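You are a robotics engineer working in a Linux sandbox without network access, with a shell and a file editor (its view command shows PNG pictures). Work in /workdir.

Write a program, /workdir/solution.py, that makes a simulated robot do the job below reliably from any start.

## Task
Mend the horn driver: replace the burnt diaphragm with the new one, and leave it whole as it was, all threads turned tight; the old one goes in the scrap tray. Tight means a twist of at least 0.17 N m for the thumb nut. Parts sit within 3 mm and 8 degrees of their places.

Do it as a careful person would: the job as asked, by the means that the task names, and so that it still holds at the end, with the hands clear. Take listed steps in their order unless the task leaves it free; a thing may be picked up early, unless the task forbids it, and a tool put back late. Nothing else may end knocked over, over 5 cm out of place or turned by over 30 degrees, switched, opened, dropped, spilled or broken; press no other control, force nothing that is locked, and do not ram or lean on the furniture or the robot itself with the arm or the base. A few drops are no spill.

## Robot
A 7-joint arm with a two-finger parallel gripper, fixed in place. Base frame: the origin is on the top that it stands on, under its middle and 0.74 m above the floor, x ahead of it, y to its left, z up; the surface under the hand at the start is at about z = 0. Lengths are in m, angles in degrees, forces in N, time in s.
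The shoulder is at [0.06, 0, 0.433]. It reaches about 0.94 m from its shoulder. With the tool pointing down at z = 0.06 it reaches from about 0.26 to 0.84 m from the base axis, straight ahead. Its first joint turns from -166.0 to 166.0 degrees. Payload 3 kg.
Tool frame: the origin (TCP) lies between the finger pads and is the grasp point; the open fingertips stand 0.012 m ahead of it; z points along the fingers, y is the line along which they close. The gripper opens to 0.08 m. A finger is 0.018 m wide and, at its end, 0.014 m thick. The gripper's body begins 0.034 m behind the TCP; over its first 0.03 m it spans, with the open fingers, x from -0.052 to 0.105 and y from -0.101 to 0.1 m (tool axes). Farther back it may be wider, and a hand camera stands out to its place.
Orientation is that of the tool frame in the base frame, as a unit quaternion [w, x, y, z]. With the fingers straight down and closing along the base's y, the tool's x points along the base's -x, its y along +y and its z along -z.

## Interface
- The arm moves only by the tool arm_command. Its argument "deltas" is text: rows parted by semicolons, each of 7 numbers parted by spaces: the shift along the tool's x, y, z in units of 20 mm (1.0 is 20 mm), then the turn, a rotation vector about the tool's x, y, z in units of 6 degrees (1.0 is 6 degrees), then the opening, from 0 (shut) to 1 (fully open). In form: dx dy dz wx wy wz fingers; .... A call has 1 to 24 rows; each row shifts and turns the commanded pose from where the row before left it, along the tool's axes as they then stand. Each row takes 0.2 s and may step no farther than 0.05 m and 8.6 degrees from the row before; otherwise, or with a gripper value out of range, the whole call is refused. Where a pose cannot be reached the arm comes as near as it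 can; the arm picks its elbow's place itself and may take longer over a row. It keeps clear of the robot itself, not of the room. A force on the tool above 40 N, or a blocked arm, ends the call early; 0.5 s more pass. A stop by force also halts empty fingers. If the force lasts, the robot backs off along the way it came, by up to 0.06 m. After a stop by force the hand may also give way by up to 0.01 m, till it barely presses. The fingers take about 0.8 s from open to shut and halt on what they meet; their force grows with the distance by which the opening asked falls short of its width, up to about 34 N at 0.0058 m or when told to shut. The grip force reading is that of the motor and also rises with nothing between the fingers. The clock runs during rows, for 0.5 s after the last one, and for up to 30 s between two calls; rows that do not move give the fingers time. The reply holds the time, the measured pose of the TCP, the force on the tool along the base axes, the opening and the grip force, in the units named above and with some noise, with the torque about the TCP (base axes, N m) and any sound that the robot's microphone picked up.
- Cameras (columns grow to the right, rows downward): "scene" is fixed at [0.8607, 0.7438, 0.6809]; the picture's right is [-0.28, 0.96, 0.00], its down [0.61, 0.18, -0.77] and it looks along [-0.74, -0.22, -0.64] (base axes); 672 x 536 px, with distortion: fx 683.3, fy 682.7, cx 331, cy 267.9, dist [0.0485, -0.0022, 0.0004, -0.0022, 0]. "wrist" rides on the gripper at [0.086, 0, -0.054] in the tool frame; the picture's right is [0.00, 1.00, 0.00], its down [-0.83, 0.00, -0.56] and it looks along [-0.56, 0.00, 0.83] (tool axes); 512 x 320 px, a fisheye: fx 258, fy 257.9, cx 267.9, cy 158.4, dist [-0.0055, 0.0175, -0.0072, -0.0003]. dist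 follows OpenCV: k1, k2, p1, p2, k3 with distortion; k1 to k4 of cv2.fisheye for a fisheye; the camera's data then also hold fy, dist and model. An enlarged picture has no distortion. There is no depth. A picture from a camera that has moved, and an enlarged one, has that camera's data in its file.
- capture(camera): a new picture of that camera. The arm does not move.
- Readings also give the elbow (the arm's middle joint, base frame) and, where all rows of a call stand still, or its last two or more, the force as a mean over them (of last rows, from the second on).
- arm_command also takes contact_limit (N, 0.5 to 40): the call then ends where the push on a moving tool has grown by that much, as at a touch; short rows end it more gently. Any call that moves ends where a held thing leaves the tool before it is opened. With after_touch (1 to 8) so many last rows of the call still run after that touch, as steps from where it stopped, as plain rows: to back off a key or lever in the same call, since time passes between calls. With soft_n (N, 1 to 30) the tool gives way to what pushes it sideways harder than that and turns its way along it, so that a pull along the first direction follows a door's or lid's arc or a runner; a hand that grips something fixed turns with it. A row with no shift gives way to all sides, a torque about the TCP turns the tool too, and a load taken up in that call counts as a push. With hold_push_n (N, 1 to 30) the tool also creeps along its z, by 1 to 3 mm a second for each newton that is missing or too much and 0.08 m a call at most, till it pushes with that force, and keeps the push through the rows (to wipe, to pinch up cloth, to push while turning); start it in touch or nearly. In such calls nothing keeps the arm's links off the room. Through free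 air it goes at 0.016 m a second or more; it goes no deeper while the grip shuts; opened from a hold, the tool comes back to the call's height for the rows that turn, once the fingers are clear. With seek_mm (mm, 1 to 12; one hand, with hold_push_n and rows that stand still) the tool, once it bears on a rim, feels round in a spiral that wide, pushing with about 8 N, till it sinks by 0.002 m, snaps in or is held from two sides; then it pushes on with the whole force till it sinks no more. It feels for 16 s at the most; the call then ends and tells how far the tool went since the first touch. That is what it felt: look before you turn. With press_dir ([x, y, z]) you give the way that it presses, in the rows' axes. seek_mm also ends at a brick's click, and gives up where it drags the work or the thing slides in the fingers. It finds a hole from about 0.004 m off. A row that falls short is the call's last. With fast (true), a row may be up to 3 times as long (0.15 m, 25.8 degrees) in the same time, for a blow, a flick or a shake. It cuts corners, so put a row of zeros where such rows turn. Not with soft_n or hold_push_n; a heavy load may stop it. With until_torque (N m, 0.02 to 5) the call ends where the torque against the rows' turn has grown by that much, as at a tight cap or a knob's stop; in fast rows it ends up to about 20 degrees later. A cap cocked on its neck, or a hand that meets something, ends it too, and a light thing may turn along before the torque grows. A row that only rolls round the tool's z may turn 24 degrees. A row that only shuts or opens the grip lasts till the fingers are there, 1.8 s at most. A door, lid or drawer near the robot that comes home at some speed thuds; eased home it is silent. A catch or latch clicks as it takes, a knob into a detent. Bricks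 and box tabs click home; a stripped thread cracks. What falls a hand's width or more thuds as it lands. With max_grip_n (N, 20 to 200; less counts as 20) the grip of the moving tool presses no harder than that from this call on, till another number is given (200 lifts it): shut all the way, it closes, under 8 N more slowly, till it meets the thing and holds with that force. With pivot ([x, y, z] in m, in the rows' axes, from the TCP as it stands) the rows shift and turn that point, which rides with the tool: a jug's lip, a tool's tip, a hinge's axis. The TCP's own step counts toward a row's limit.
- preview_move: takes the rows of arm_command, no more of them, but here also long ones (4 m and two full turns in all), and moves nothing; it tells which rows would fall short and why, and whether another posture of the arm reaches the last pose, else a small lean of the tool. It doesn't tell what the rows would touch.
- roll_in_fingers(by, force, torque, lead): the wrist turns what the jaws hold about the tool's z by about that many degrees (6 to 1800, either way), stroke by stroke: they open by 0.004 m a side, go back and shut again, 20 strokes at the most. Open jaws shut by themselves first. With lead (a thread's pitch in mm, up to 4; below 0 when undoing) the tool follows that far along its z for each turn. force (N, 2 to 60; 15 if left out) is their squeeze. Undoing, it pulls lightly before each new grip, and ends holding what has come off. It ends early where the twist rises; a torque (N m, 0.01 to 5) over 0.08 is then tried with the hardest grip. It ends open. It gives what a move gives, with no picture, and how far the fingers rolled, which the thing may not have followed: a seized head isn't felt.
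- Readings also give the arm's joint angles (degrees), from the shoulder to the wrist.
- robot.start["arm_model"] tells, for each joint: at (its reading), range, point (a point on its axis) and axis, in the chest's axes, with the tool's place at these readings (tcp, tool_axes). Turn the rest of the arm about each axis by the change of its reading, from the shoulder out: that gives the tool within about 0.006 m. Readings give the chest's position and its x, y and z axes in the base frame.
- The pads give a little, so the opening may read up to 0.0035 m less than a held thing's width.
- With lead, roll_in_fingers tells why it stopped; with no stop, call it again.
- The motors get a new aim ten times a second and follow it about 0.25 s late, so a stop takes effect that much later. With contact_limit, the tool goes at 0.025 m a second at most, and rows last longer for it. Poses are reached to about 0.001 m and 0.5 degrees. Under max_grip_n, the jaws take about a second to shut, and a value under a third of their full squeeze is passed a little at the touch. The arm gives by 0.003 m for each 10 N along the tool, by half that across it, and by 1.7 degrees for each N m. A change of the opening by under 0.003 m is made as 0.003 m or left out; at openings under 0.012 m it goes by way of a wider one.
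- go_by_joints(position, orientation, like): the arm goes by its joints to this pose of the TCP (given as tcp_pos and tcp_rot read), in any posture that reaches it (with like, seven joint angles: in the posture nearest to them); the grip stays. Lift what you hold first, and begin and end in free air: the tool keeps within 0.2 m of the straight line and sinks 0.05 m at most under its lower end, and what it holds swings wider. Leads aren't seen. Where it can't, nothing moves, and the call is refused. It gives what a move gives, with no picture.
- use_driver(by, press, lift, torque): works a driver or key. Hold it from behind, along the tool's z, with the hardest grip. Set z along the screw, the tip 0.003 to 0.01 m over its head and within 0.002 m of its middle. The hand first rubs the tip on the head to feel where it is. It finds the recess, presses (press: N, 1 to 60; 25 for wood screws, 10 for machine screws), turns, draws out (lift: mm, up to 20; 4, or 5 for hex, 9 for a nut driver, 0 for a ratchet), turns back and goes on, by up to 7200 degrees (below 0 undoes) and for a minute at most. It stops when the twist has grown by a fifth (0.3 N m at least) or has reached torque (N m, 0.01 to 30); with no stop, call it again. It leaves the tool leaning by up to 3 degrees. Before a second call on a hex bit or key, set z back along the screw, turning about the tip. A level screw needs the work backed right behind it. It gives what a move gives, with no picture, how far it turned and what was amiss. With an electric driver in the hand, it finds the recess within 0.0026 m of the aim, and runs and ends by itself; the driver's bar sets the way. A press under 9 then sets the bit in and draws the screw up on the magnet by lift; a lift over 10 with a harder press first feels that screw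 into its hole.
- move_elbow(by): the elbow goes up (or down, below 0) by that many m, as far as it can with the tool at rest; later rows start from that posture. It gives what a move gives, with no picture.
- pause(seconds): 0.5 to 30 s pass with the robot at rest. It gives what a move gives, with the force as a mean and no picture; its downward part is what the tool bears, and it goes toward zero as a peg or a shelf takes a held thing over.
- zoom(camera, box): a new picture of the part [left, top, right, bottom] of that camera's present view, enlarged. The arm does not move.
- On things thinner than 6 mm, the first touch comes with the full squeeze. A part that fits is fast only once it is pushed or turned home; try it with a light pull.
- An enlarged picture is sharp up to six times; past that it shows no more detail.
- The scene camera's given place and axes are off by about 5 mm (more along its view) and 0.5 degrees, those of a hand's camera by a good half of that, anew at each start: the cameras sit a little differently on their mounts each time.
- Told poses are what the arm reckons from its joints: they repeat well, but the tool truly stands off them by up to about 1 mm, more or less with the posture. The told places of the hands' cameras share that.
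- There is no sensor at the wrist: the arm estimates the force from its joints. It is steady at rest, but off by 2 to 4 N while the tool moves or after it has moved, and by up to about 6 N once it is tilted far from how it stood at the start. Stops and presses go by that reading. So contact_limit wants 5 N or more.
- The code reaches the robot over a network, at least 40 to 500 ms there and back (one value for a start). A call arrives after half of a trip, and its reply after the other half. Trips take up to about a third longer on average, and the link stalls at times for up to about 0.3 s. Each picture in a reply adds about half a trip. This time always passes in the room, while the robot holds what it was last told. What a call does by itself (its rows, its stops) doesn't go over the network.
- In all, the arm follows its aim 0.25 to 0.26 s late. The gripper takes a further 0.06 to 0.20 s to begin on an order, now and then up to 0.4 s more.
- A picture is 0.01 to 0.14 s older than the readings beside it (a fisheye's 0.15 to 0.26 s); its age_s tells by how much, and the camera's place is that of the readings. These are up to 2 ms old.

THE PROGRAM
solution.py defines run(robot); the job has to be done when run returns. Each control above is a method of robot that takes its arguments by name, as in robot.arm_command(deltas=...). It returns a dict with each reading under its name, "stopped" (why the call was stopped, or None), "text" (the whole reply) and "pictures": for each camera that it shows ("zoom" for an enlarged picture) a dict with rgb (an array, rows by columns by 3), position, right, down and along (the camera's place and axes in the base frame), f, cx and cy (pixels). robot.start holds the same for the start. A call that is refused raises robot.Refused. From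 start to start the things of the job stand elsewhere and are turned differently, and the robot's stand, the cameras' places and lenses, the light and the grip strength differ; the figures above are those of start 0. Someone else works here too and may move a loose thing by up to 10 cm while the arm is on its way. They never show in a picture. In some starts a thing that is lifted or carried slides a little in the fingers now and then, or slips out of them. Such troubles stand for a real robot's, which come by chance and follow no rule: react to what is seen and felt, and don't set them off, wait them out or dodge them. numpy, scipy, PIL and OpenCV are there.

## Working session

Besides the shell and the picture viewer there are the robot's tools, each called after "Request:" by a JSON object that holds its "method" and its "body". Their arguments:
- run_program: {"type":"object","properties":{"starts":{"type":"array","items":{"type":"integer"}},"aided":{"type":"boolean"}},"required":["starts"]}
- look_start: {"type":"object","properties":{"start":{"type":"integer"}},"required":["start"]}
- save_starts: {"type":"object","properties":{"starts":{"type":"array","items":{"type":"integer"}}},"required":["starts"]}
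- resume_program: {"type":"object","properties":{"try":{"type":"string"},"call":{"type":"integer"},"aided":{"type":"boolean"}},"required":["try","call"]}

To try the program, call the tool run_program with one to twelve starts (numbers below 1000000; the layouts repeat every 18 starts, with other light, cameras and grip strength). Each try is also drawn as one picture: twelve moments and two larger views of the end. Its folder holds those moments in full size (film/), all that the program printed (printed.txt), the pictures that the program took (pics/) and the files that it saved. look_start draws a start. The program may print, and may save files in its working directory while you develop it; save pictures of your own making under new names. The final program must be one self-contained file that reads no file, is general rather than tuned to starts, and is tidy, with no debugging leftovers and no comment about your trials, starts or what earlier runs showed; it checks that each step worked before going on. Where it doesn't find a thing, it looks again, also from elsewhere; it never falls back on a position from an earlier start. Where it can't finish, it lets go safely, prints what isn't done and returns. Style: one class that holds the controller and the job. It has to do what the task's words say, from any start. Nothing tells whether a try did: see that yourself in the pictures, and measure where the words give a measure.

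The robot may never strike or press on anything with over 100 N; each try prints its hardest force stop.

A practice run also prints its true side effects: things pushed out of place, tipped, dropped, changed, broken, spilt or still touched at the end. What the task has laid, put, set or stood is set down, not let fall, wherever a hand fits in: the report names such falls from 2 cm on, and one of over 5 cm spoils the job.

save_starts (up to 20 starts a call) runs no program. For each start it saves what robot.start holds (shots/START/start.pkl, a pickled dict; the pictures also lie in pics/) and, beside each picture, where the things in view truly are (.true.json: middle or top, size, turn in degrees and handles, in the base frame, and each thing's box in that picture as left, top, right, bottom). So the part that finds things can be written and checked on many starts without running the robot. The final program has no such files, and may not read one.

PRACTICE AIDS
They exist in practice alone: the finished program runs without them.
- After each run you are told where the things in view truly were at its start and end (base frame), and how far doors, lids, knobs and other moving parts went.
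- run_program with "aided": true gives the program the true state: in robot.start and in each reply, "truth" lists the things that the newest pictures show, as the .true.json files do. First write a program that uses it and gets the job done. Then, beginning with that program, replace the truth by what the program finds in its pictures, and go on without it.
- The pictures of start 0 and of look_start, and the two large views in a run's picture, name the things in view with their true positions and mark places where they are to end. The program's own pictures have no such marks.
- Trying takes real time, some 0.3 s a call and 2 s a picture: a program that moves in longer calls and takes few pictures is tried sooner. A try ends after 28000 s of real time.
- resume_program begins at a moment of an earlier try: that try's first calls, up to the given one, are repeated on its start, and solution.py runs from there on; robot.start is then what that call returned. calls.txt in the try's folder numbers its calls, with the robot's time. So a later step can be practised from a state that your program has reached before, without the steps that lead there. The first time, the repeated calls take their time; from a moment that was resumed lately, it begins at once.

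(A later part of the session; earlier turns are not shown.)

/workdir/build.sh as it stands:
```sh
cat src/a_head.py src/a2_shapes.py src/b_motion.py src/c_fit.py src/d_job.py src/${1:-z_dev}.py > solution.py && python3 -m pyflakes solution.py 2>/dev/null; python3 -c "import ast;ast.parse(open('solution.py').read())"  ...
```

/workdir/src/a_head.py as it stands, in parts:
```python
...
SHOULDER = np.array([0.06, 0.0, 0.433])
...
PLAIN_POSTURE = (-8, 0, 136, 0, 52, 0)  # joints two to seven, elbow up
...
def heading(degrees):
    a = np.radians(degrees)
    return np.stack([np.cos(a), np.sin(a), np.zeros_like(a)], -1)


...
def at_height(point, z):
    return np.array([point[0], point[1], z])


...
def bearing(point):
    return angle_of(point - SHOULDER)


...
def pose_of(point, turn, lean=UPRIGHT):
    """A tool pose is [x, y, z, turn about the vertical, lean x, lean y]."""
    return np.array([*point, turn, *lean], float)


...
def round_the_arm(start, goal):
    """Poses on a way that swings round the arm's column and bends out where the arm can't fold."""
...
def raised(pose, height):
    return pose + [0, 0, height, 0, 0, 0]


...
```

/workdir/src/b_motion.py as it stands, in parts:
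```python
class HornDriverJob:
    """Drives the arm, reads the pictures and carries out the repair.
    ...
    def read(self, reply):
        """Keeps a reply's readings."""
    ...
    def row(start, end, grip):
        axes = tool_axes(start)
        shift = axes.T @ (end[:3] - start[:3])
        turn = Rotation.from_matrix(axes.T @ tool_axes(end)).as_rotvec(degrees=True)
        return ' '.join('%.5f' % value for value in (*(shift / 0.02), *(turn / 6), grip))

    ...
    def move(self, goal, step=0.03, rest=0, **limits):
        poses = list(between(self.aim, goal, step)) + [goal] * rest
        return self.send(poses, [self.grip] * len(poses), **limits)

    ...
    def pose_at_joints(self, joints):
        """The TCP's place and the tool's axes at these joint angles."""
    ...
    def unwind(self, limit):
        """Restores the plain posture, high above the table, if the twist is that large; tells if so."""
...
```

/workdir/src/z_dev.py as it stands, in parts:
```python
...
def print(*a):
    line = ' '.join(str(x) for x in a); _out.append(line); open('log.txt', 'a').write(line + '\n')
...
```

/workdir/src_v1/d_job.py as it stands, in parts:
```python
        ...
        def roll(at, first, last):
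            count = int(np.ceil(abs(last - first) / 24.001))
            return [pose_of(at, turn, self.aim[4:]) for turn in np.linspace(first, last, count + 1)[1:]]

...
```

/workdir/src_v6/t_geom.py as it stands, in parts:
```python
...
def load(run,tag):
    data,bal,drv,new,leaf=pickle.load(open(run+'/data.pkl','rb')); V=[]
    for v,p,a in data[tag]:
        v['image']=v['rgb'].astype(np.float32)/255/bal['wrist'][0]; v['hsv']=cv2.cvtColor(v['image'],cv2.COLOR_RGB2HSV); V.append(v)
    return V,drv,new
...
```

View /workdir/runs/046_start109/pics/000_scene.png

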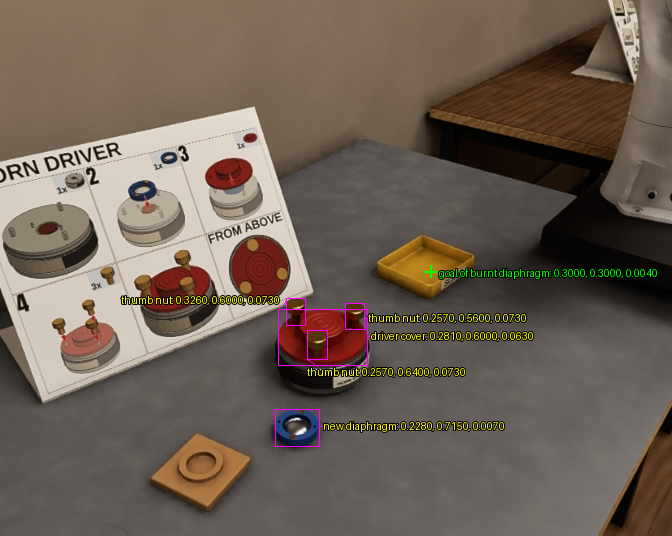

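View /workdir/runs/045_start109/film.png

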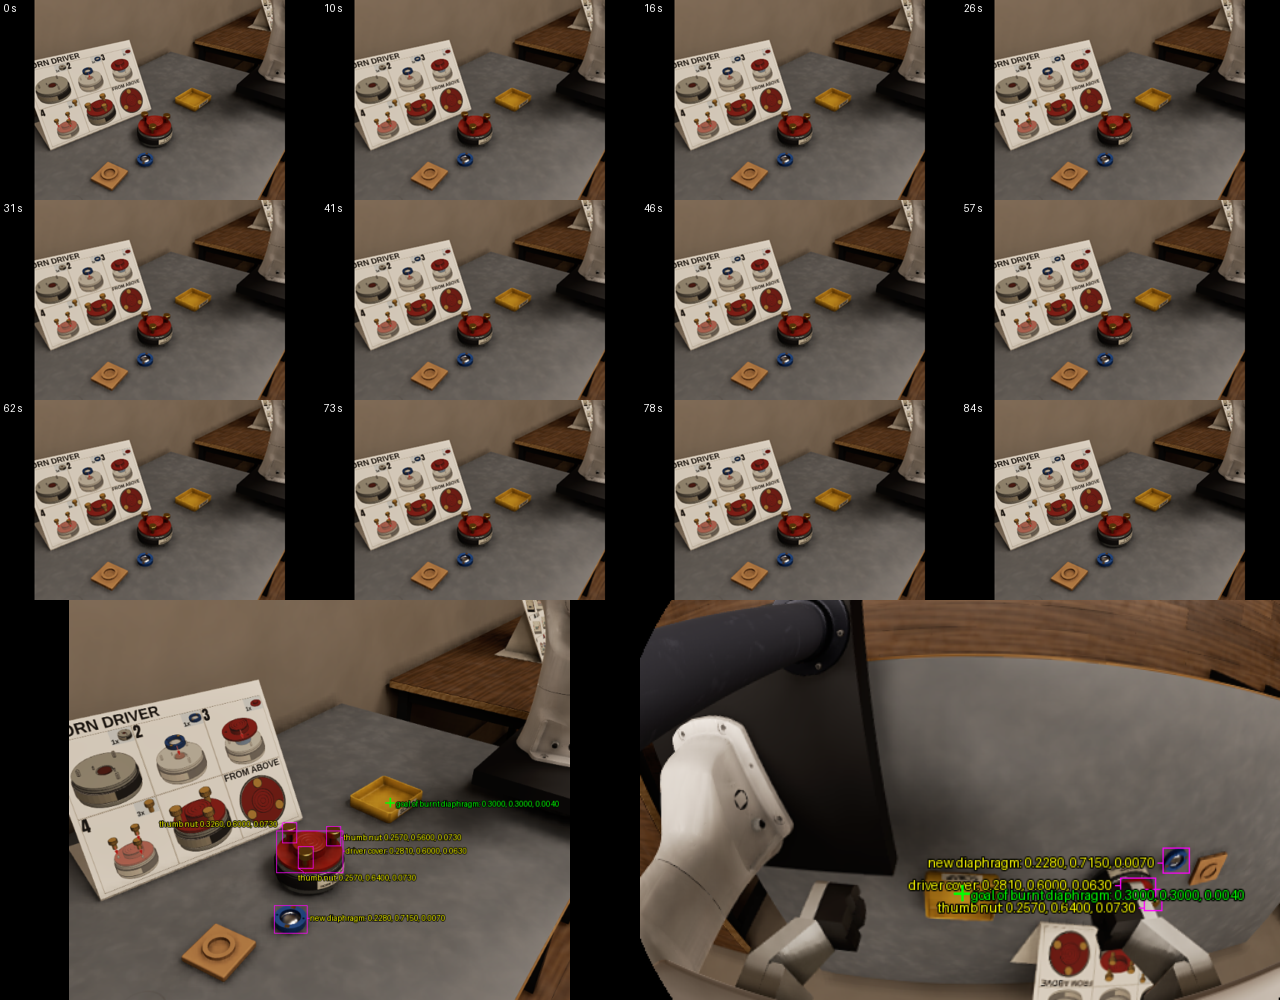

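```bash
cd /workdir && cat > src/z_probe.py <<'E'


np.set_printoptions(suppress=True, linewidth=200, precision=3)
def run(robot):
    j = HornDriverJob(robot)
    print(robot.start['arm_model'])
    def pv(goals):
        way = [j.aim, *goals]
        r = robot.preview_move(deltas=';'.join(j.row(a, b, 1) for a, b in zip(way, way[1:])))
        return str(r.get('would fall short'))[:220]
    print(j.pose, bearing(j.pose[:3]))
    for d in (0.05, 0.15, 0.3):
        for a in range(0, 360, 45):
            g = j.aim.copy(); g[:3] += d * heading(a)
            print(d, a, pv([g]))
    for dz in (-0.1, 0.1):
        print('dz', dz, pv([raised(j.aim, dz)]))
    for t in (-90, -45, 45, 90):
        g = j.aim.copy(); g[3] += t
        print('turn', t, pv([g]))
    start = np.array(j.reply['joint angles'])
    for way in (80, 60, 40):
        plain = np.array([way, *PLAIN_POSTURE])
        for k in (0.25, 0.5, 0.75, 1):
            q = start + k * (plain - start)
            print(way, k, q, j.pose_at_joints(q)[0])
    r = robot.move_elbow(by=0.3); j.read(r); print(r['text'])
    j.aim = j.pose.copy()
    for a in range(0, 360, 45):
        g = j.aim.copy(); g[:3] += 0.15 * heading(a)
        print(a, pv([g]))
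    for way in (80, 60, 40):
        q = np.array([way, *PLAIN_POSTURE]); point, axes = j.pose_at_joints(q)
        o = np.roll(Rotation.from_matrix(axes).as_quat(), 1)
        for like in (q.tolist(), None):
            try:
                kw = dict(like=like) if like else {}
                r = robot.go_by_joints(position=point.tolist(), orientation=o.tolist(), **kw); print(way, like, r['text']); return
            except robot.Refused as e: print(way, like, e)
E
sh build.sh z_probe
```

```text
1518 solution.py
```

Request:
{"method": "run_program", "body": {"starts": [109], "aided": true}}

```text
start 109: the program ran to its end; ended at 6 s after 45 calls; force stops 0; side effects: none; picture: runs/047_start109/film.png
truly, at the start (base frame, m): new diaphragm middle [0.228, 0.715, 0.007], turned -153.0 degrees; driver cover middle [0.281, 0.6, 0.063], turned -90.0 degrees; thumb nut middle [0.326, 0.6, 0.073], turned -90.0 degrees; thumb nut middle [0.257, 0.64, 0.073], turned -90.0 degrees; thumb nut middle [0.257, 0.56, 0.073], turned -90.0 degrees; scrap top [0.3, 0.3, 0.004], turned -94.0 degrees
truly, at the end (base frame, m): new diaphragm middle [0.228, 0.715, 0.007], turned -153.0 degrees; driver cover middle [0.281, 0.6, 0.063], turned -90.0 degrees; thumb nut middle [0.326, 0.6, 0.073], turned -90.0 degrees; thumb nut middle [0.257, 0.64, 0.073], turned -90.0 degrees; thumb nut middle [0.257, 0.56, 0.073], turned -90.0 degrees; scrap top [0.3, 0.3, 0.004], turned -94.0 degrees
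8.2   37.85] [-0.028  0.403  0.422]
80 0.75 [ 73.15  -18.875  15.9   141.15   12.825  55.1    18.925] [0.049 0.444 0.416]
80 1 [ 80.  -8.   0. 136.   0.  52.   0.] [0.143 0.472 0.379]
60 0.25 [ 54.45  -40.625  47.7   151.45   38.475  61.3    56.775] [-0.044  0.371  0.391]
60 0.5 [ 56.3  -29.75  31.8  146.3   25.65  58.2   37.85] [0.044 0.412 0.422]
60 0.75 [ 58.15  -18.875  15.9   141.15   12.825  55.1    18.925] [0.164 0.432 0.416]
60 1 [ 60.  -8.   0. 136.   0.  52.   0.] [0.3   0.415 0.379]
40 0.25 [ 49.45  -40.625  47.7   151.45   38.475  61.3    56.775] [-0.011  0.379  0.391]
40 0.5 [ 46.3  -29.75  31.8  146.3   25.65  58.2   37.85] [0.116 0.408 0.422]
40 0.75 [ 43.15  -18.875  15.9   141.15   12.825  55.1    18.925] [0.272 0.39  0.416]
40 1 [ 40.  -8.   0. 136.   0.  52.   0.] [0.427 0.308 0.379]
time_s: 4.4
tcp_pos: [-0.0859, 0.3247, 0.3317]
tcp_rot: [-0.002, 0.0, 1.0, 0.0]
force: [0.2, -0.1, -0.1]
wrist_torque: [0.06, -0.06, -0.03]
opening: 0.0799
grip_force: 0.1
joint angles: [52.6, -51.5, 63.6, 156.6, 51.3, 64.4, 75.7]
elbow: [-0.135, -0.134, 0.6581]
out of reach, approached as far as the arm can: row 1
chest position: [-0.0001, -0.0001, 0.433]
chest axes: [[1.0, 0.0, 0.0], [0.0, 1.0, 0.0], [0.0, 0.0, 1.0]]
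0 row 1 (row 1: the arm would meet the robot's body; short by 0.084 m and 0.0 degrees; another posture of the arm reaches the last pose)
45 row 1 (row 1: the arm would meet the robot's body; short by 0.089 m and 0.0 degrees; another posture of the arm reaches the last pose)
90 None
135 None
180 row 1 (row 1: the arm would meet the robot's body; short by 0.136 m and 0.0 degrees; another posture of the arm reaches the last pose)
225 row 1 (row 1: the arm would meet the robot's body; short by 0.147 m and 0.0 degrees; no clear posture reaches the last pose from here)
270 row 1 (row 1: the arm would meet the robot's body; short by 0.148 m and 0.0 degrees; no clear posture reaches the last pose from here)
315 row 1 (row 1: the arm would meet the robot's body; short by 0.113 m and 0.0 degrees; no clear posture reaches the last pose from here; it does with the tool turned by [-15.0, 0.0, 0.0] degrees about the base axes)
80 [80, -8, 0, 136, 0, 52, 0] it found no way there; nothing moved
80 None it found no way there; nothing moved
60 [60, -8, 0, 136, 0, 52, 0] it found no way there; nothing moved
60 None it found no way there; nothing moved
40 [40, -8, 0, 136, 0, 52, 0] it found no way there; nothing moved
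40 None it found no way there; nothing moved
```

```bash
cd /workdir && cat runs/047_start109/printed.txt | head -40 | cut -c1-260
```

```text
{'at': [52.61, -51.55, 63.63, 156.61, 51.27, 64.39, 75.73], 'range': [[-164.0, 164.0], [-99.0, 99.0], [-164.0, 164.0], [6.0, 174.0], [-164.0, 164.0], [-33.0, 179.0], [-209.0, 119.0]], 'point': [[0.06, 0.0, 0.0], [0.06, 0.0, 0.0], [-0.0903, -0.1966, 0.1965], [-
[-0.086  0.325  0.332 -0.     0.     0.229] 114.18959264870523
0.05 0 None
0.05 45 None
0.05 90 None
0.05 135 None
0.05 180 row 1 (row 1: the arm would meet the robot's body; short by 0.036 m and 0.0 degrees; no clear posture reaches the last pose from here; it does with the tool turned by [-15.0, 0.0, 0.0] degrees about the base axes)
0.05 225 row 1 (row 1: the arm would meet the robot's body; short by 0.046 m and 0.0 degrees; no clear posture reaches the last pose from here; it does with the tool turned by [-15.0, 0.0, 0.0] degrees about the base axes)
0.05 270 row 1 (row 1: the arm would meet the robot's body; short by 0.048 m and 0.0 degrees; no clear posture reaches the last pose from here; it does with the tool turned by [-15.0, 0.0, 0.0] degrees about the base axes)
0.05 315 row 1 (row 1: the arm would meet the robot's body; short by 0.01 m and 0.0 degrees; another posture of the arm reaches the last pose)
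0.15 0 row 1 (row 1: the arm would meet the robot's body; short by 0.084 m and 0.0 degrees; another posture of the arm reaches the last pose)
0.15 45 row 1 (row 1: the arm would meet the robot's body; short by 0.089 m and 0.0 degrees; another posture of the arm reaches the last pose)
0.15 90 None
0.15 135 None
0.15 180 row 1 (row 1: the arm would meet the robot's body; short by 0.136 m and 0.0 degrees; another posture of the arm reaches the last pose)
0.15 225 row 1 (row 1: the arm would meet the robot's body; short by 0.147 m and 0.0 degrees; no clear posture reaches the last pose from here)
0.15 270 row 1 (row 1: the arm would meet the robot's body; short by 0.148 m and 0.0 degrees; no clear posture reaches the last pose from here)
0.15 315 row 1 (row 1: the arm would meet the robot's body; short by 0.113 m and 0.0 degrees; no clear posture reaches the last pose from here; it does with the tool turned by [-15.0, 0.0, 0.0] degrees about the base axes)
0.3 0 row 1 (row 1: the arm would meet the robot's body; short by 0.236 m and 0.0 degrees; another posture of the arm reaches the last pose)
0.3 45 row 1 (row 1: the arm would meet the robot's body; short by 0.237 m and 0.0 degrees; another posture of the arm reaches the last pose)
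0.3 90 row 1 (row 1: the arm would meet the robot's body; short by 0.06 m and 0.0 degrees; another posture of the arm reaches the last pose)
0.3 135 None
0.3 180 row 1 (row 1: the arm would meet the robot's body; short by 0.285 m and 0.0 degrees; another posture of the arm reaches the last pose)
0.3 225 row 1 (row 1: the arm would meet the robot's body; short by 0.297 m and 0.0 degrees; another posture of the arm reaches the last pose)
0.3 270 row 1 (row 1: the arm would meet the robot's body; short by 0.298 m and 0.0 degrees; no clear posture reaches the last pose from here; it does with the tool turned by [0.0, -30.0, 0.0] degrees about the base axes)
0.3 315 row 1 (row 1: the arm would meet the robot's body; short by 0.262 m and 0.0 degrees; no clear posture reaches the last pose from here)
dz -0.1 None
dz 0.1 None
turn -90 row 1 (row 1: joint 2, 7 at its end (1 is at the shoulder); short by 0.001 m and 30.0 degrees; another posture of the arm reaches the last pose)
turn -45 None
turn 45 None
turn 90 None
80 0.25 [ 59.45  -40.625  47.7   151.45   38.475  61.3    56.775] [-0.076  0.361  0.391]
80 0.5 [ 66.3  -29.75  31.8  146.3   25.65  58.2   37.85] [-0.028  0.403  0.422]
80 0.75 [ 73.15  -18.875  15.9   141.15   12.825  55.1    18.925] [0.049 0.444 0.416]
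80 1 [ 80.  -8.   0. 136.   0.  52.   0.] [0.143 0.472 0.379]
60 0.25 [ 54.45  -40.625  47.7   151.45   38.475  61.3    56.775] [-0.044  0.371  0.391]
60 0.5 [ 56.3  -29.75  31.8  146.3   25.65  58.2   37.85] [0.044 0.412 0.422]
60 0.75 [ 58.15  -18.875  15.9   141.15   12.825  55.1    18.925] [0.164 0.432 0.416]
60 1 [ 60.  -8.   0. 136.   0.  52.   0.] [0.3   0.415 0.379]
```

```bash
cd /workdir && cat runs/046_start109/pics/000_wrist.json; echo; cat runs/046_start109/pics/000_scene.json; echo; head -1 runs/047_start109/printed.txt; python3 - <<'E'
import pickle,glob
for f in sorted(glob.glob('shots/*/start.pkl'),key=lambda f:int(f.split('/')[1])):
    d=pickle.load(open(f,'rb')); print(f,d['tcp_pos'],d['joint angles'])
E
for d in runs/04[125]_start* runs/039_start*; do [ -f $d/joints.txt ] && echo $d $(head -1 $d/joints.txt | cut -c1-120); done
```

```text
{"position": [-0.1725, 0.3247, 0.3873], "right": [0.0012, 1.0, 0.0005], "down": [0.8286, -0.0013, 0.5599], "along": [0.5599, -0.0003, -0.8286], "f": 258.0, "cx": 267.9, "cy": 158.4, "fy": 257.9, "dist": [-0.0055, 0.0175, -0.0072, -0.0003], "model": "fisheye", "age_s": 0.201}
{"position": [-0.1808, 1.1912, 0.6122], "right": [-0.7897, -0.6135, 0.0], "down": [-0.3163, 0.4072, -0.8568], "along": [0.5257, -0.6766, -0.5156], "f": 708.7, "cx": 331.0, "cy": 267.9, "fy": 708.1, "dist": [0.0485, -0.0022, 0.0004, -0.0022, 0], "model": "radial", "age_s": 0.059}
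{'at': [52.61, -51.55, 63.63, 156.61, 51.27, 64.39, 75.73], 'range': [[-164.0, 164.0], [-99.0, 99.0], [-164.0, 164.0], [6.0, 174.0], [-164.0, 164.0], [-33.0, 179.0], [-209.0, 119.0]], 'point': [[0.06, 0.0, 0.0], [0.06, 0.0, 0.0], [-0.0903, -0.1966, 0.1965], [-0.1352, -0.1336, 0.2252], [-0.1073, 0.2395, 0.1058], [-0.1073, 0.2395, 0.1058], [-0.0859, 0.3248, -0.0013]], 'axis': [[0.0, 0.0, 1.0], [-0.7945, 0.6072, 0.0], [-0.4755, -0.6222, 0.6219], [-0.6912, -0.173, -0.7016], [0.2205, 0.8742, -0.4327], [-0.9693, 0.2458, 0.0027], [-0.0027, 0.0002, -1.0]], 'slides': [False, False, False, False, False, False, False], 'tcp': [-0.0862, 0.3248, -0.1013], 'tool_axes': [[-1.0, -0.0006, 0.0027], [-0.0006, 1.0, 0.0002], [-0.0027, 0.0002, -1.0]]}
shots/0/start.pkl [0.0212, 0.4982, 0.2605] [111.8, 8.1, -17.0, 137.4, 4.2, 34.9, 91.5]
shots/1/start.pkl [0.3661, 0.4175, 0.3649] [53.6, -0.5, 0.2, 129.6, 0.0, 51.0, 53.8]
shots/2/start.pkl [0.4223, -0.2505, 0.2803] [-34.6, -3.4, -0.1, 148.1, 0.0, 35.3, -34.6]
shots/3/start.pkl [0.4214, -0.2876, 0.3186] [-38.1, -4.9, -0.4, 142.8, 0.0, 42.2, -38.5]
shots/4/start.pkl [0.242, -0.4306, 0.3282] [-67.1, -5.1, 0.0, 141.3, 0.0, 43.8, -67.1]
shots/5/start.pkl [0.1278, 0.3736, 0.3282] [78.4, -20.2, 1.4, 156.9, 0.7, 43.3, 79.2]
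shots/6/start.pkl [0.4789, 0.2536, 0.3615] [28.5, -4.8, 2.7, 135.2, 0.3, 49.5, 31.0]
shots/7/start.pkl [-0.0245, 0.499, 0.3092] [103.3, 2.9, -3.7, 134.8, 0.3, 42.3, 99.4]
shots/8/start.pkl [0.4549, 0.3258, 0.3333] [38.6, 1.4, 1.0, 132.5, 0.0, 46.3, 39.6]
shots/9/start.pkl [0.2488, 0.4836, 0.2961] [68.0, 6.3, 0.7, 132.5, -0.2, 41.2, 68.9]
shots/10/start.pkl [0.4846, 0.0188, 0.2864] [0.4, -6.6, 2.2, 150.8, 0.4, 35.9, 2.2]
shots/11/start.pkl [0.3852, 0.3769, 0.3593] [47.7, -3.2, 1.5, 133.8, 0.1, 49.5, 49.1]
shots/12/start.pkl [0.0342, 0.5516, 0.286] [113.2, 13.0, -20.7, 126.0, 6.8, 42.0, 87.9]
shots/13/start.pkl [0.5002, 0.1264, 0.3088] [13.8, -4.4, 2.3, 144.0, 0.3, 40.4, 15.9]
shots/14/start.pkl [0.2097, 0.3975, 0.3118] [68.4, -10.1, 1.0, 149.8, 0.3, 40.3, 69.1]
shots/15/start.pkl [0.3195, 0.3648, 0.2871] [52.1, -3.2, 2.4, 146.6, 0.2, 36.7, 54.4]
shots/16/start.pkl [0.5165, 0.2152, 0.3362] [24.6, 0.0, 0.7, 133.7, -0.1, 46.3, 25.3]
shots/17/start.pkl [0.4432, -0.1972, 0.3638] [11.8, -18.9, -38.8, 145.3, -15.0, 50.8, -15.7]
shots/18/start.pkl [0.1182, 0.4801, 0.2723] [81.5, 4.0, 1.6, 140.2, -0.3, 35.8, 83.2]
shots/21/start.pkl [0.1286, -0.4216, 0.3465] [-80.0, -13.8, -0.8, 147.6, -0.2, 46.1, -80.7]
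shots/27/start.pkl [0.5045, 0.2428, 0.2891] [26.3, 5.2, 2.3, 135.4, -0.4, 39.4, 29.0]
shots/28/start.pkl [0.348, -0.2184, 0.2776] [-36.0, -15.9, -1.3, 162.4, -0.5, 33.6, -36.8]
shots/30/start.pkl [0.3063, 0.3966, 0.2999] [57.0, -2.0, 1.2, 142.7, 0.0, 39.2, 58.2]
shots/31/start.pkl [0.4558, -0.166, 0.3553] [8.9, -16.8, -31.7, 146.4, -11.6, 48.6, -13.9]
shots/36/start.pkl [0.0981, 0.4731, 0.2607] [86.0, 4.2, -0.6, 142.2, 0.1, 33.4, 85.4]
shots/49/start.pkl [0.2442, 0.4184, 0.2702] [66.2, 0.5, 0.1, 145.2, -0.1, 34.4, 66.2]
shots/109/start.pkl [-0.0859, 0.3248, 0.3318] [52.6, -51.5, 63.6, 156.6, 51.3, 64.4, 75.7]
shots/113/start.pkl [0.014, 0.3876, 0.3475] [61.6, -25.0, 36.0, 153.3, 19.4, 48.9, 81.9]
shots/117/start.pkl [0.4687, 0.0527, 0.3134] [5.1, -12.4, 2.3, 152.0, 0.8, 40.5, 6.8]
runs/041_start54 2 arm_command [37.2, 0.9, 0.2, 132.5, 0.0, 46.6, 37.4] [0.4659, 0.311, 0.337] [0.1299, 0.0531, 0.7481] [-0.1, 0.2, 0.0]
runs/041_start55 2 arm_command [43.2, -1.8, 0.7, 136.9, 0.0, 44.7, 43.9] [0.4135, 0.3399, 0.3304] [0.1119, 0.0508, 0.7509] [-0.8, 2.6, -0
runs/041_start57 2 arm_command [-46.5, -9.5, -0.8, 145.9, -0.1, 43.5, -47.3] [0.3595, -0.3244, 0.33] [0.0788, -0.0219, 0.7579] [0.3, 0.1,
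runs/041_start59 2 arm_command [45.4, -16.2, 2.1, 148.4, 0.8, 47.7, 46.9] [0.3432, 0.3089, 0.3553] [0.0519, -0.004, 0.759] [-0.1, 0.0, 0.
runs/041_start60 2 arm_command [49.8, -2.8, 1.9, 134.2, 0.1, 48.6, 51.7] [0.3684, 0.3906, 0.3536] [0.1009, 0.0529, 0.7531] [-0.1, -0.1, 0
runs/041_start61 2 arm_command [75.5, -15.1, 1.8, 146.7, 0.6, 48.4, 76.9] [0.154, 0.4165, 0.3594] [0.0569, -0.002, 0.76] [-0.2, -0.1, -0.
runs/041_start65 2 arm_command [47.9, -14.1, 1.5, 144.7, 0.4, 49.5, 49.1] [0.3434, 0.3312, 0.3652] [0.0601, 0.004, 0.76] [0.0, 0.1, 0.0]
runs/041_start66 2 arm_command [105.1, 5.6, -13.7, 127.8, 1.8, 46.8, 90.2] [0.0461, 0.5363, 0.3302] [0.05, 0.1118, 0.7399] [-0.8, 0.5, 0.
runs/041_start67 2 arm_command [52.6, -8.3, 3.6, 144.7, 0.8, 43.7, 55.6] [0.3101, 0.3725, 0.3299] [0.0779, 0.0311, 0.758] [0.2, 0.4, -0.1
runs/041_start68 2 arm_command [8.0, -10.1, 1.2, 146.5, 0.3, 43.5, 8.8] [0.4933, 0.0693, 0.3305] [0.086, 0.0049, 0.759] [0.7, -0.7, -0.2]
runs/041_start69 2 arm_command [13.8, -13.3, -23.0, 148.8, -7.5, 43.8, -3.2] [0.4803, -0.065, 0.3301] [0.069, -0.031, 0.7581] [-1.1, -0.9
runs/045_start109 1 arm_command [52.6, -51.5, 63.6, 156.6, 51.3, 64.4, 75.7] [-0.0859, 0.3247, 0.3317] [-0.135, -0.134, 0.6581] [0.1, -0.2
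runs/045_start113 1 arm_command [61.6, -25.1, 36.0, 153.3, 19.5, 48.9, 81.9] [0.014, 0.3876, 0.3475] [-0.018, -0.0422, 0.7481] [0.0, 0.0,
runs/045_start117 1 arm_command [5.1, -14.6, 2.3, 151.2, 0.8, 43.4, 6.7] [0.4686, 0.053, 0.3301] [0.06, 0.0031, 0.76] [0.0, -0.4, 1.9]
runs/045_start70 1 arm_command [-31.3, -24.9, -0.1, 160.5, -0.1, 44.3, -31.3] [0.3654, -0.1862, 0.3307] [0.0101, 0.0299, 0.754] [0.8, 0.3
runs/045_start71 1 arm_command [-48.8, -9.0, -1.7, 145.3, -0.4, 43.6, -50.2] [0.343, -0.3433, 0.3301] [0.079, -0.0261, 0.7579] [-0.4, -0.
runs/045_start73 1 arm_command [71.3, 5.5, 2.3, 127.7, -0.3, 46.7, 73.8] [0.2124, 0.5153, 0.3299] [0.093, 0.108, 0.7399] [0.1, -0.5, -2.2
runs/039_start10 2 arm_command [0.4, -12.3, 2.2, 148.9, 0.6, 43.4, 2.0] [0.4843, 0.0189, 0.3297] [0.073, 0.003, 0.7589] [1.4, 0.5, -1.2]
runs/039_start16 2 arm_command [24.6, 0.0, 0.7, 133.7, -0.1, 46.3, 25.3] [0.5165, 0.2154, 0.3361] [0.1351, 0.035, 0.7492] [0.0, 0.0, 0.0]
runs/039_start17 2 arm_command [11.8, -18.9, -38.8, 145.3, -15.0, 50.7, -15.7] [0.4433, -0.1971, 0.3639] [0.0299, -0.059, 0.7531] [0.0, 0
runs/039_start38 2 arm_command [-123.4, -9.6, -1.2, 146.1, -0.3, 43.4, -124.4] [-0.1906, -0.3631, 0.3295] [0.0432, -0.023, 0.758] [-0.3,
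runs/039_start4 2 arm_command [-67.1, -5.3, 0.0, 141.2, 0.0, 44.1, -67.2] [0.2418, -0.4307, 0.3302] [0.0811, -0.049, 0.7549] [1.0, 0.8,
runs/039_start44 2 arm_command [36.3, -10.1, 3.8, 142.6, 0.9, 47.4, 39.3] [0.4066, 0.2917, 0.353] [0.0779, 0.02, 0.7589] [0.0, 0.1, 0.1]
runs/039_start47 2 arm_command [39.3, 0.9, 0.2, 132.2, 0.0, 46.8, 39.5] [0.4555, 0.3255, 0.3383] [0.1279, 0.056, 0.748] [0.0, -0.1, 0.0]
runs/039_start48 2 arm_command [107.9, 6.2, -16.7, 127.1, 2.5, 47.0, 89.6] [0.0472, 0.54, 0.3299] [0.0481, 0.1151, 0.7389] [-0.3, 0.7, 0.
```

View /workdir/runs/046_start109/pics/000_wrist.png

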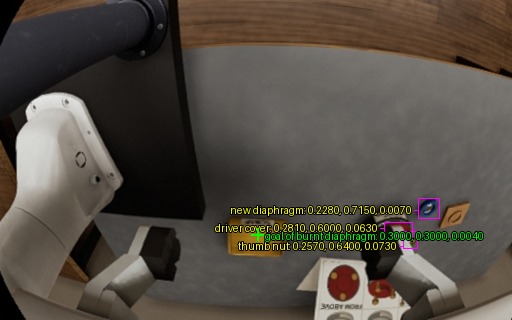

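```bash
cd /workdir && cat > src/z_probe.py <<'E'


np.set_printoptions(suppress=True, linewidth=200, precision=3)
def run(robot):
    j = HornDriverJob(robot)
    def pv(goals):
        way = [j.aim, *goals]
        r = robot.preview_move(deltas=';'.join(j.row(a, b, 1) for a, b in zip(way, way[1:])))
        return str(r.get('would fall short'))[:120]
    def st(tag): print(tag, j.reply['joint angles'], j.reply['tcp_pos'], j.reply['elbow'], [k for k in j.reply if 'reach' in k], j.reply.get('stopped'))
    way = bearing(j.aim[:3])
    for out in (0.40, 0.44, 0.48, 0.52):
        st('at')
        j.move(pose_of(at_height(SHOULDER + out * heading(way), j.aim[2]), j.aim[3])); st('out %.2f' % out)
        goal = pose_of([0.28, 0.6, 0.33], 70)
        print('   pv', pv(round_the_arm(j.aim, goal)[3::4]))
    j.read(robot.move_elbow(by=0.3)); j.aim = j.pose.copy(); st('elbow')
    print('   pv', pv(round_the_arm(j.aim, goal)[3::4]))
    try: print(j.unwind(10))
    except robot.Refused as e: print(e)
    st('unwound')
    print('   pv', pv(round_the_arm(j.aim, goal)[3::4]))
E
sh build.sh z_probe
```

```text
1501 solution.py
```

Request:
{"method": "run_program", "body": {"starts": [109], "aided": true}}

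```text
start 109: the program ran to its end; ended at 7 s after 12 calls; force stops 0; side effects: none; picture: runs/048_start109/film.png
truly, at the start (base frame, m): new diaphragm middle [0.228, 0.715, 0.007], turned -153.0 degrees; driver cover middle [0.281, 0.6, 0.063], turned -90.0 degrees; thumb nut middle [0.326, 0.6, 0.073], turned -90.0 degrees; thumb nut middle [0.257, 0.64, 0.073], turned -90.0 degrees; thumb nut middle [0.257, 0.56, 0.073], turned -90.0 degrees; scrap top [0.3, 0.3, 0.004], turned -94.0 degrees
truly, at the end (base frame, m): new diaphragm middle [0.228, 0.715, 0.007], turned -153.0 degrees; driver cover middle [0.281, 0.6, 0.063], turned -90.0 degrees; thumb nut middle [0.326, 0.6, 0.073], turned -90.0 degrees; thumb nut middle [0.257, 0.64, 0.073], turned -90.0 degrees; thumb nut middle [0.257, 0.56, 0.073], turned -90.0 degrees; scrap top [0.3, 0.3, 0.004], turned -94.0 degrees
at [52.6, -51.5, 63.6, 156.6, 51.3, 64.4, 75.7] [-0.0859, 0.3248, 0.3318] [-0.135, -0.134, 0.6581] [] None
out 0.40 [40.8, -52.6, 72.1, 148.5, 55.2, 67.1, 73.4] [-0.104, 0.365, 0.3316] [-0.17, -0.095, 0.645] [] None
   pv row 1, 2, 3, 4 (row 1: the arm would meet the robot's body; short by 0.045 m and 8.0 degrees; another posture of the arm
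at [40.8, -52.6, 72.1, 148.5, 55.2, 67.1, 73.4] [-0.104, 0.365, 0.3316] [-0.17, -0.095, 0.645] [] None
out 0.44 [30.6, -58.7, 78.0, 140.8, 60.9, 73.2, 70.7] [-0.1206, 0.4011, 0.3315] [-0.2061, -0.0629, 0.6118] [] None
   pv row 2, 3 (row 2: the arm would meet the robot's body; short by 0.058 m and 9.0 degrees; another posture of the arm reach
at [30.6, -58.7, 78.0, 140.8, 60.9, 73.2, 70.7] [-0.1206, 0.4011, 0.3315] [-0.2061, -0.0629, 0.6118] [] None
out 0.48 [22.4, -63.2, 81.7, 133.1, 64.6, 77.8, 70.0] [-0.1365, 0.4376, 0.3311] [-0.227, -0.0301, 0.586] [] None
   pv row 2, 3 (row 2: the arm would meet the robot's body; short by 0.078 m and 12.0 degrees; another posture of the arm reac
at [22.4, -63.2, 81.7, 133.1, 64.6, 77.8, 70.0] [-0.1365, 0.4376, 0.3311] [-0.227, -0.0301, 0.586] [] None
out 0.52 [15.8, -62.1, 85.5, 125.5, 64.3, 77.7, 71.9] [-0.1532, 0.4741, 0.331] [-0.2282, 0.0039, 0.586] [] None
   pv row 2, 3, 4 (row 2: the arm would meet the robot's body; short by 0.085 m and 13.0 degrees; another posture of the arm r
elbow [16.2, -59.6, 86.2, 125.9, 62.7, 75.6, 72.7] [-0.1534, 0.4738, 0.3312] [-0.2221, 0.0037, 0.598] ['out of reach, approached as far as the arm can'] None
   pv row 2, 3, 4 (row 2: the arm would meet the robot's body; short by 0.081 m and 13.0 degrees; another posture of the arm r
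it found no way there; nothing moved
unwound [16.2, -59.6, 86.2, 125.9, 62.7, 75.6, 72.7] [-0.1534, 0.4738, 0.3312] [-0.2221, 0.0037, 0.598] ['out of reach, approached as far as the arm can'] None
   pv row 2, 3, 4 (row 2: the arm would meet the robot's body; short by 0.081 m and 13.0 degrees; another posture of the arm r
```

```bash
cd /workdir && cat mont.py; python3 - <<'E'
import glob,cv2,numpy as np
fs=sorted(glob.glob('shots/*/pics/000_scene.png'),key=lambda f:int(f.split('/')[1]))
ims=[cv2.putText(cv2.resize(cv2.imread(f),(320,255)),f.split('/')[1],(5,20),0,0.7,(0,255,255),2) for f in fs]
while len(ims)%6: ims.append(ims[0]*0)
cv2.imwrite('v/scenes.png',np.vstack([np.hstack(ims[i:i+6]) for i in range(0,len(ims),6)]))
E
```

```text
import sys
from PIL import Image
def mont(files,out,cols,w=None):
    ims=[Image.open(f).convert('RGB') if isinstance(f,str) else Image.fromarray(f) for f in files]
    if w: ims=[i.resize((w,int(i.height*w/i.width)),Image.LANCZOS) for i in ims]
    W=max(i.width for i in ims);H=max(i.height for i in ims)
    rows=(len(ims)+cols-1)//cols
    m=Image.new('RGB',(W*cols,H*rows))
    for k,i in enumerate(ims): m.paste(i,((k%cols)*W,(k//cols)*H))
    m.save(out)
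if __name__=='__main__':
    mont(sys.argv[4:],sys.argv[1],int(sys.argv[2]),int(sys.argv[3]) or None)
```

View /workdir/v/scenes.png

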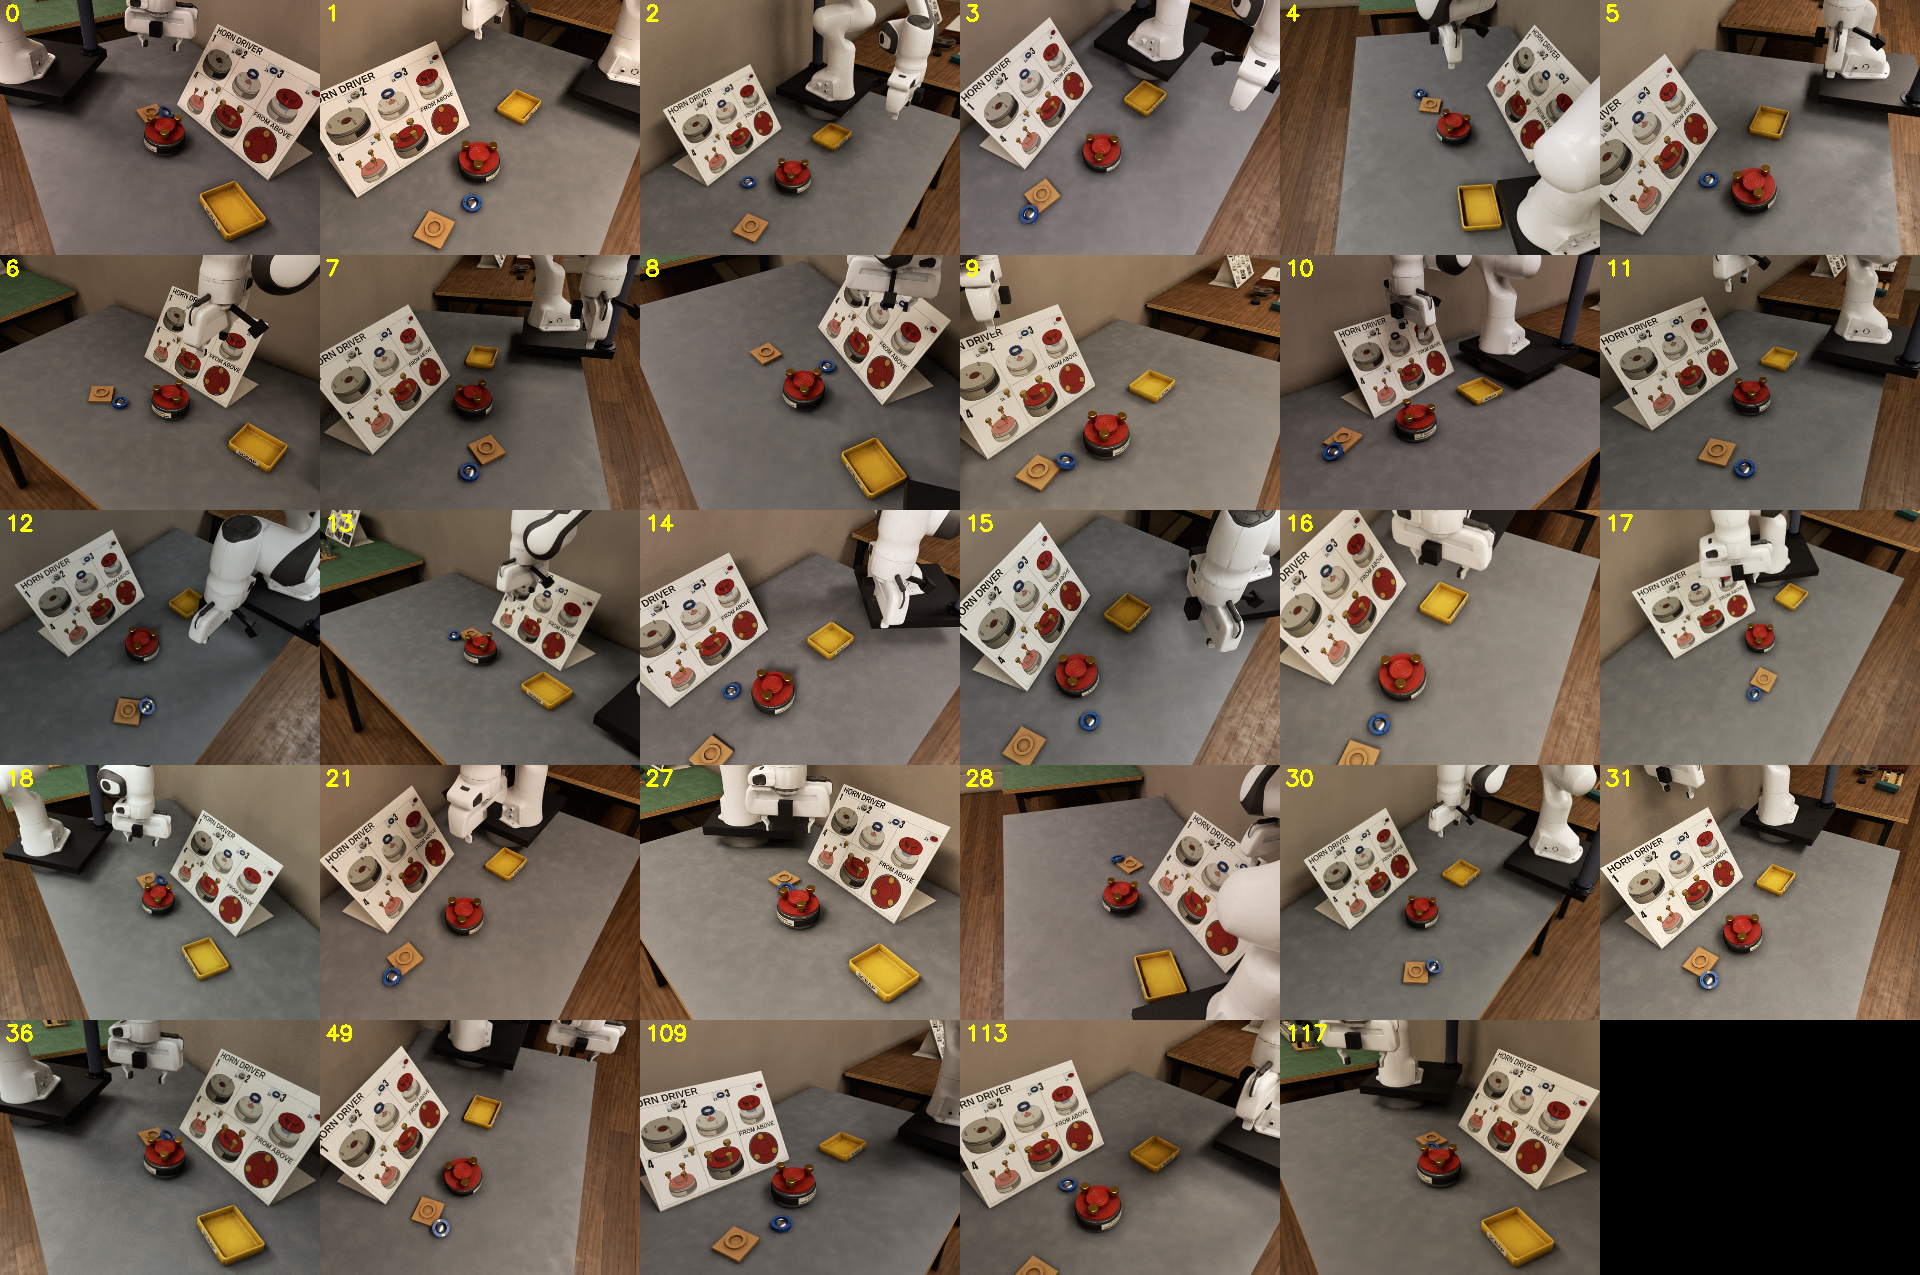

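```bash
cd /workdir && cat > src/z_probe.py <<'E'


np.set_printoptions(suppress=True, linewidth=200, precision=3)
def run(robot):
    j = HornDriverJob(robot)
    def st(tag): print(tag, j.reply['joint angles'], j.reply['tcp_pos'], j.reply['elbow'], [k for k in j.reply if 'reach' in k], j.reply.get('stopped'))
    way = bearing(j.aim[:3])
    j.move(pose_of(at_height(SHOULDER + 0.52 * heading(way), j.aim[2]), j.aim[3])); st('out')
    robot.capture(camera='wrist')
    j.move(pose_of(j.aim[:3], j.aim[3], (-30, 0))); st('lean')
    robot.capture(camera='wrist')
    j.move(pose_of(j.aim[:3], j.aim[3], (-60, 0))); st('lean')
    robot.capture(camera='wrist')
    j.move(pose_of(j.aim[:3], j.aim[3], (0, 0))); st('lean')
    j.move(pose_of(j.aim[:3], 250)); st('turn')
    robot.capture(camera='wrist')
    j.move(pose_of(j.aim[:3], j.aim[3], (-30, 0))); st('lean')
    robot.capture(camera='wrist')
    j.move(pose_of(j.aim[:3], j.aim[3], (-50, 0))); st('lean')
    robot.capture(camera='wrist')
E
sh build.sh z_probe
```

```text
1499 solution.py
```

Request:
{"method": "run_program", "body": {"starts": [109], "aided": true}}

```text
start 109: the program ran to its end; ended at 18 s after 14 calls; force stops 0; side effects: none; picture: runs/049_start109/film.png
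truly, at the start (base frame, m): new diaphragm middle [0.228, 0.715, 0.007], turned -153.0 degrees; driver cover middle [0.281, 0.6, 0.063], turned -90.0 degrees; thumb nut middle [0.326, 0.6, 0.073], turned -90.0 degrees; thumb nut middle [0.257, 0.64, 0.073], turned -90.0 degrees; thumb nut middle [0.257, 0.56, 0.073], turned -90.0 degrees; scrap top [0.3, 0.3, 0.004], turned -94.0 degrees
truly, at the end (base frame, m): new diaphragm middle [0.228, 0.715, 0.007], turned -153.0 degrees; driver cover middle [0.281, 0.6, 0.063], turned -90.0 degrees; thumb nut middle [0.326, 0.6, 0.073], turned -90.0 degrees; thumb nut middle [0.257, 0.64, 0.073], turned -90.0 degrees; thumb nut middle [0.257, 0.56, 0.073], turned -90.0 degrees; scrap top [0.3, 0.3, 0.004], turned -94.0 degrees
out [16.0, -59.7, 86.1, 125.7, 62.8, 75.9, 72.7] [-0.1534, 0.4742, 0.3321] [-0.2221, 0.0049, 0.597] [] None
lean [-5.1, -79.1, 82.5, 103.1, 67.3, 119.8, 67.4] [-0.1539, 0.4739, 0.3315] [-0.24, 0.1089, 0.5041] ['out of reach, approached as far as the arm can'] None
lean [-5.0, -79.0, 82.5, 103.3, 67.4, 119.7, 67.4] [-0.1538, 0.474, 0.3315] [-0.24, 0.1089, 0.5041] ['out of reach, approached as far as the arm can'] None
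lean [12.7, -82.7, 78.9, 124.4, 77.9, 95.0, 67.3] [-0.1531, 0.474, 0.3319] [-0.2621, 0.0109, 0.4887] [] None
turn [16.1, -60.4, 85.9, 125.8, 63.5, 76.2, -177.5] [-0.1535, 0.4738, 0.3316] [-0.2239, 0.0042, 0.5939] [] None
lean [-4.6, -78.3, 82.8, 103.9, 67.1, 118.6, -182.6] [-0.1526, 0.474, 0.3312] [-0.24, 0.1059, 0.507] ['out of reach, approached as far as the arm can'] None
lean [-4.5, -78.3, 82.8, 104.0, 67.1, 118.5, -182.5] [-0.1531, 0.4739, 0.3313] [-0.24, 0.1059, 0.507] ['out of reach, approached as far as the arm can'] None
```

```bash
cd /workdir && ls runs/049_start109/pics/; python3 mont.py v/m.png 3 640 $(ls runs/049_start109/pics/*wrist.png | tail -n +2)
```

```text
000_scene.json
000_scene.png
000_wrist.json
000_wrist.png
002_wrist.json
002_wrist.png
004_wrist.json
004_wrist.png
007_wrist.json
007_wrist.png
012_wrist.json
012_wrist.png
014_wrist.json
014_wrist.png
017_wrist.json
017_wrist.png
```

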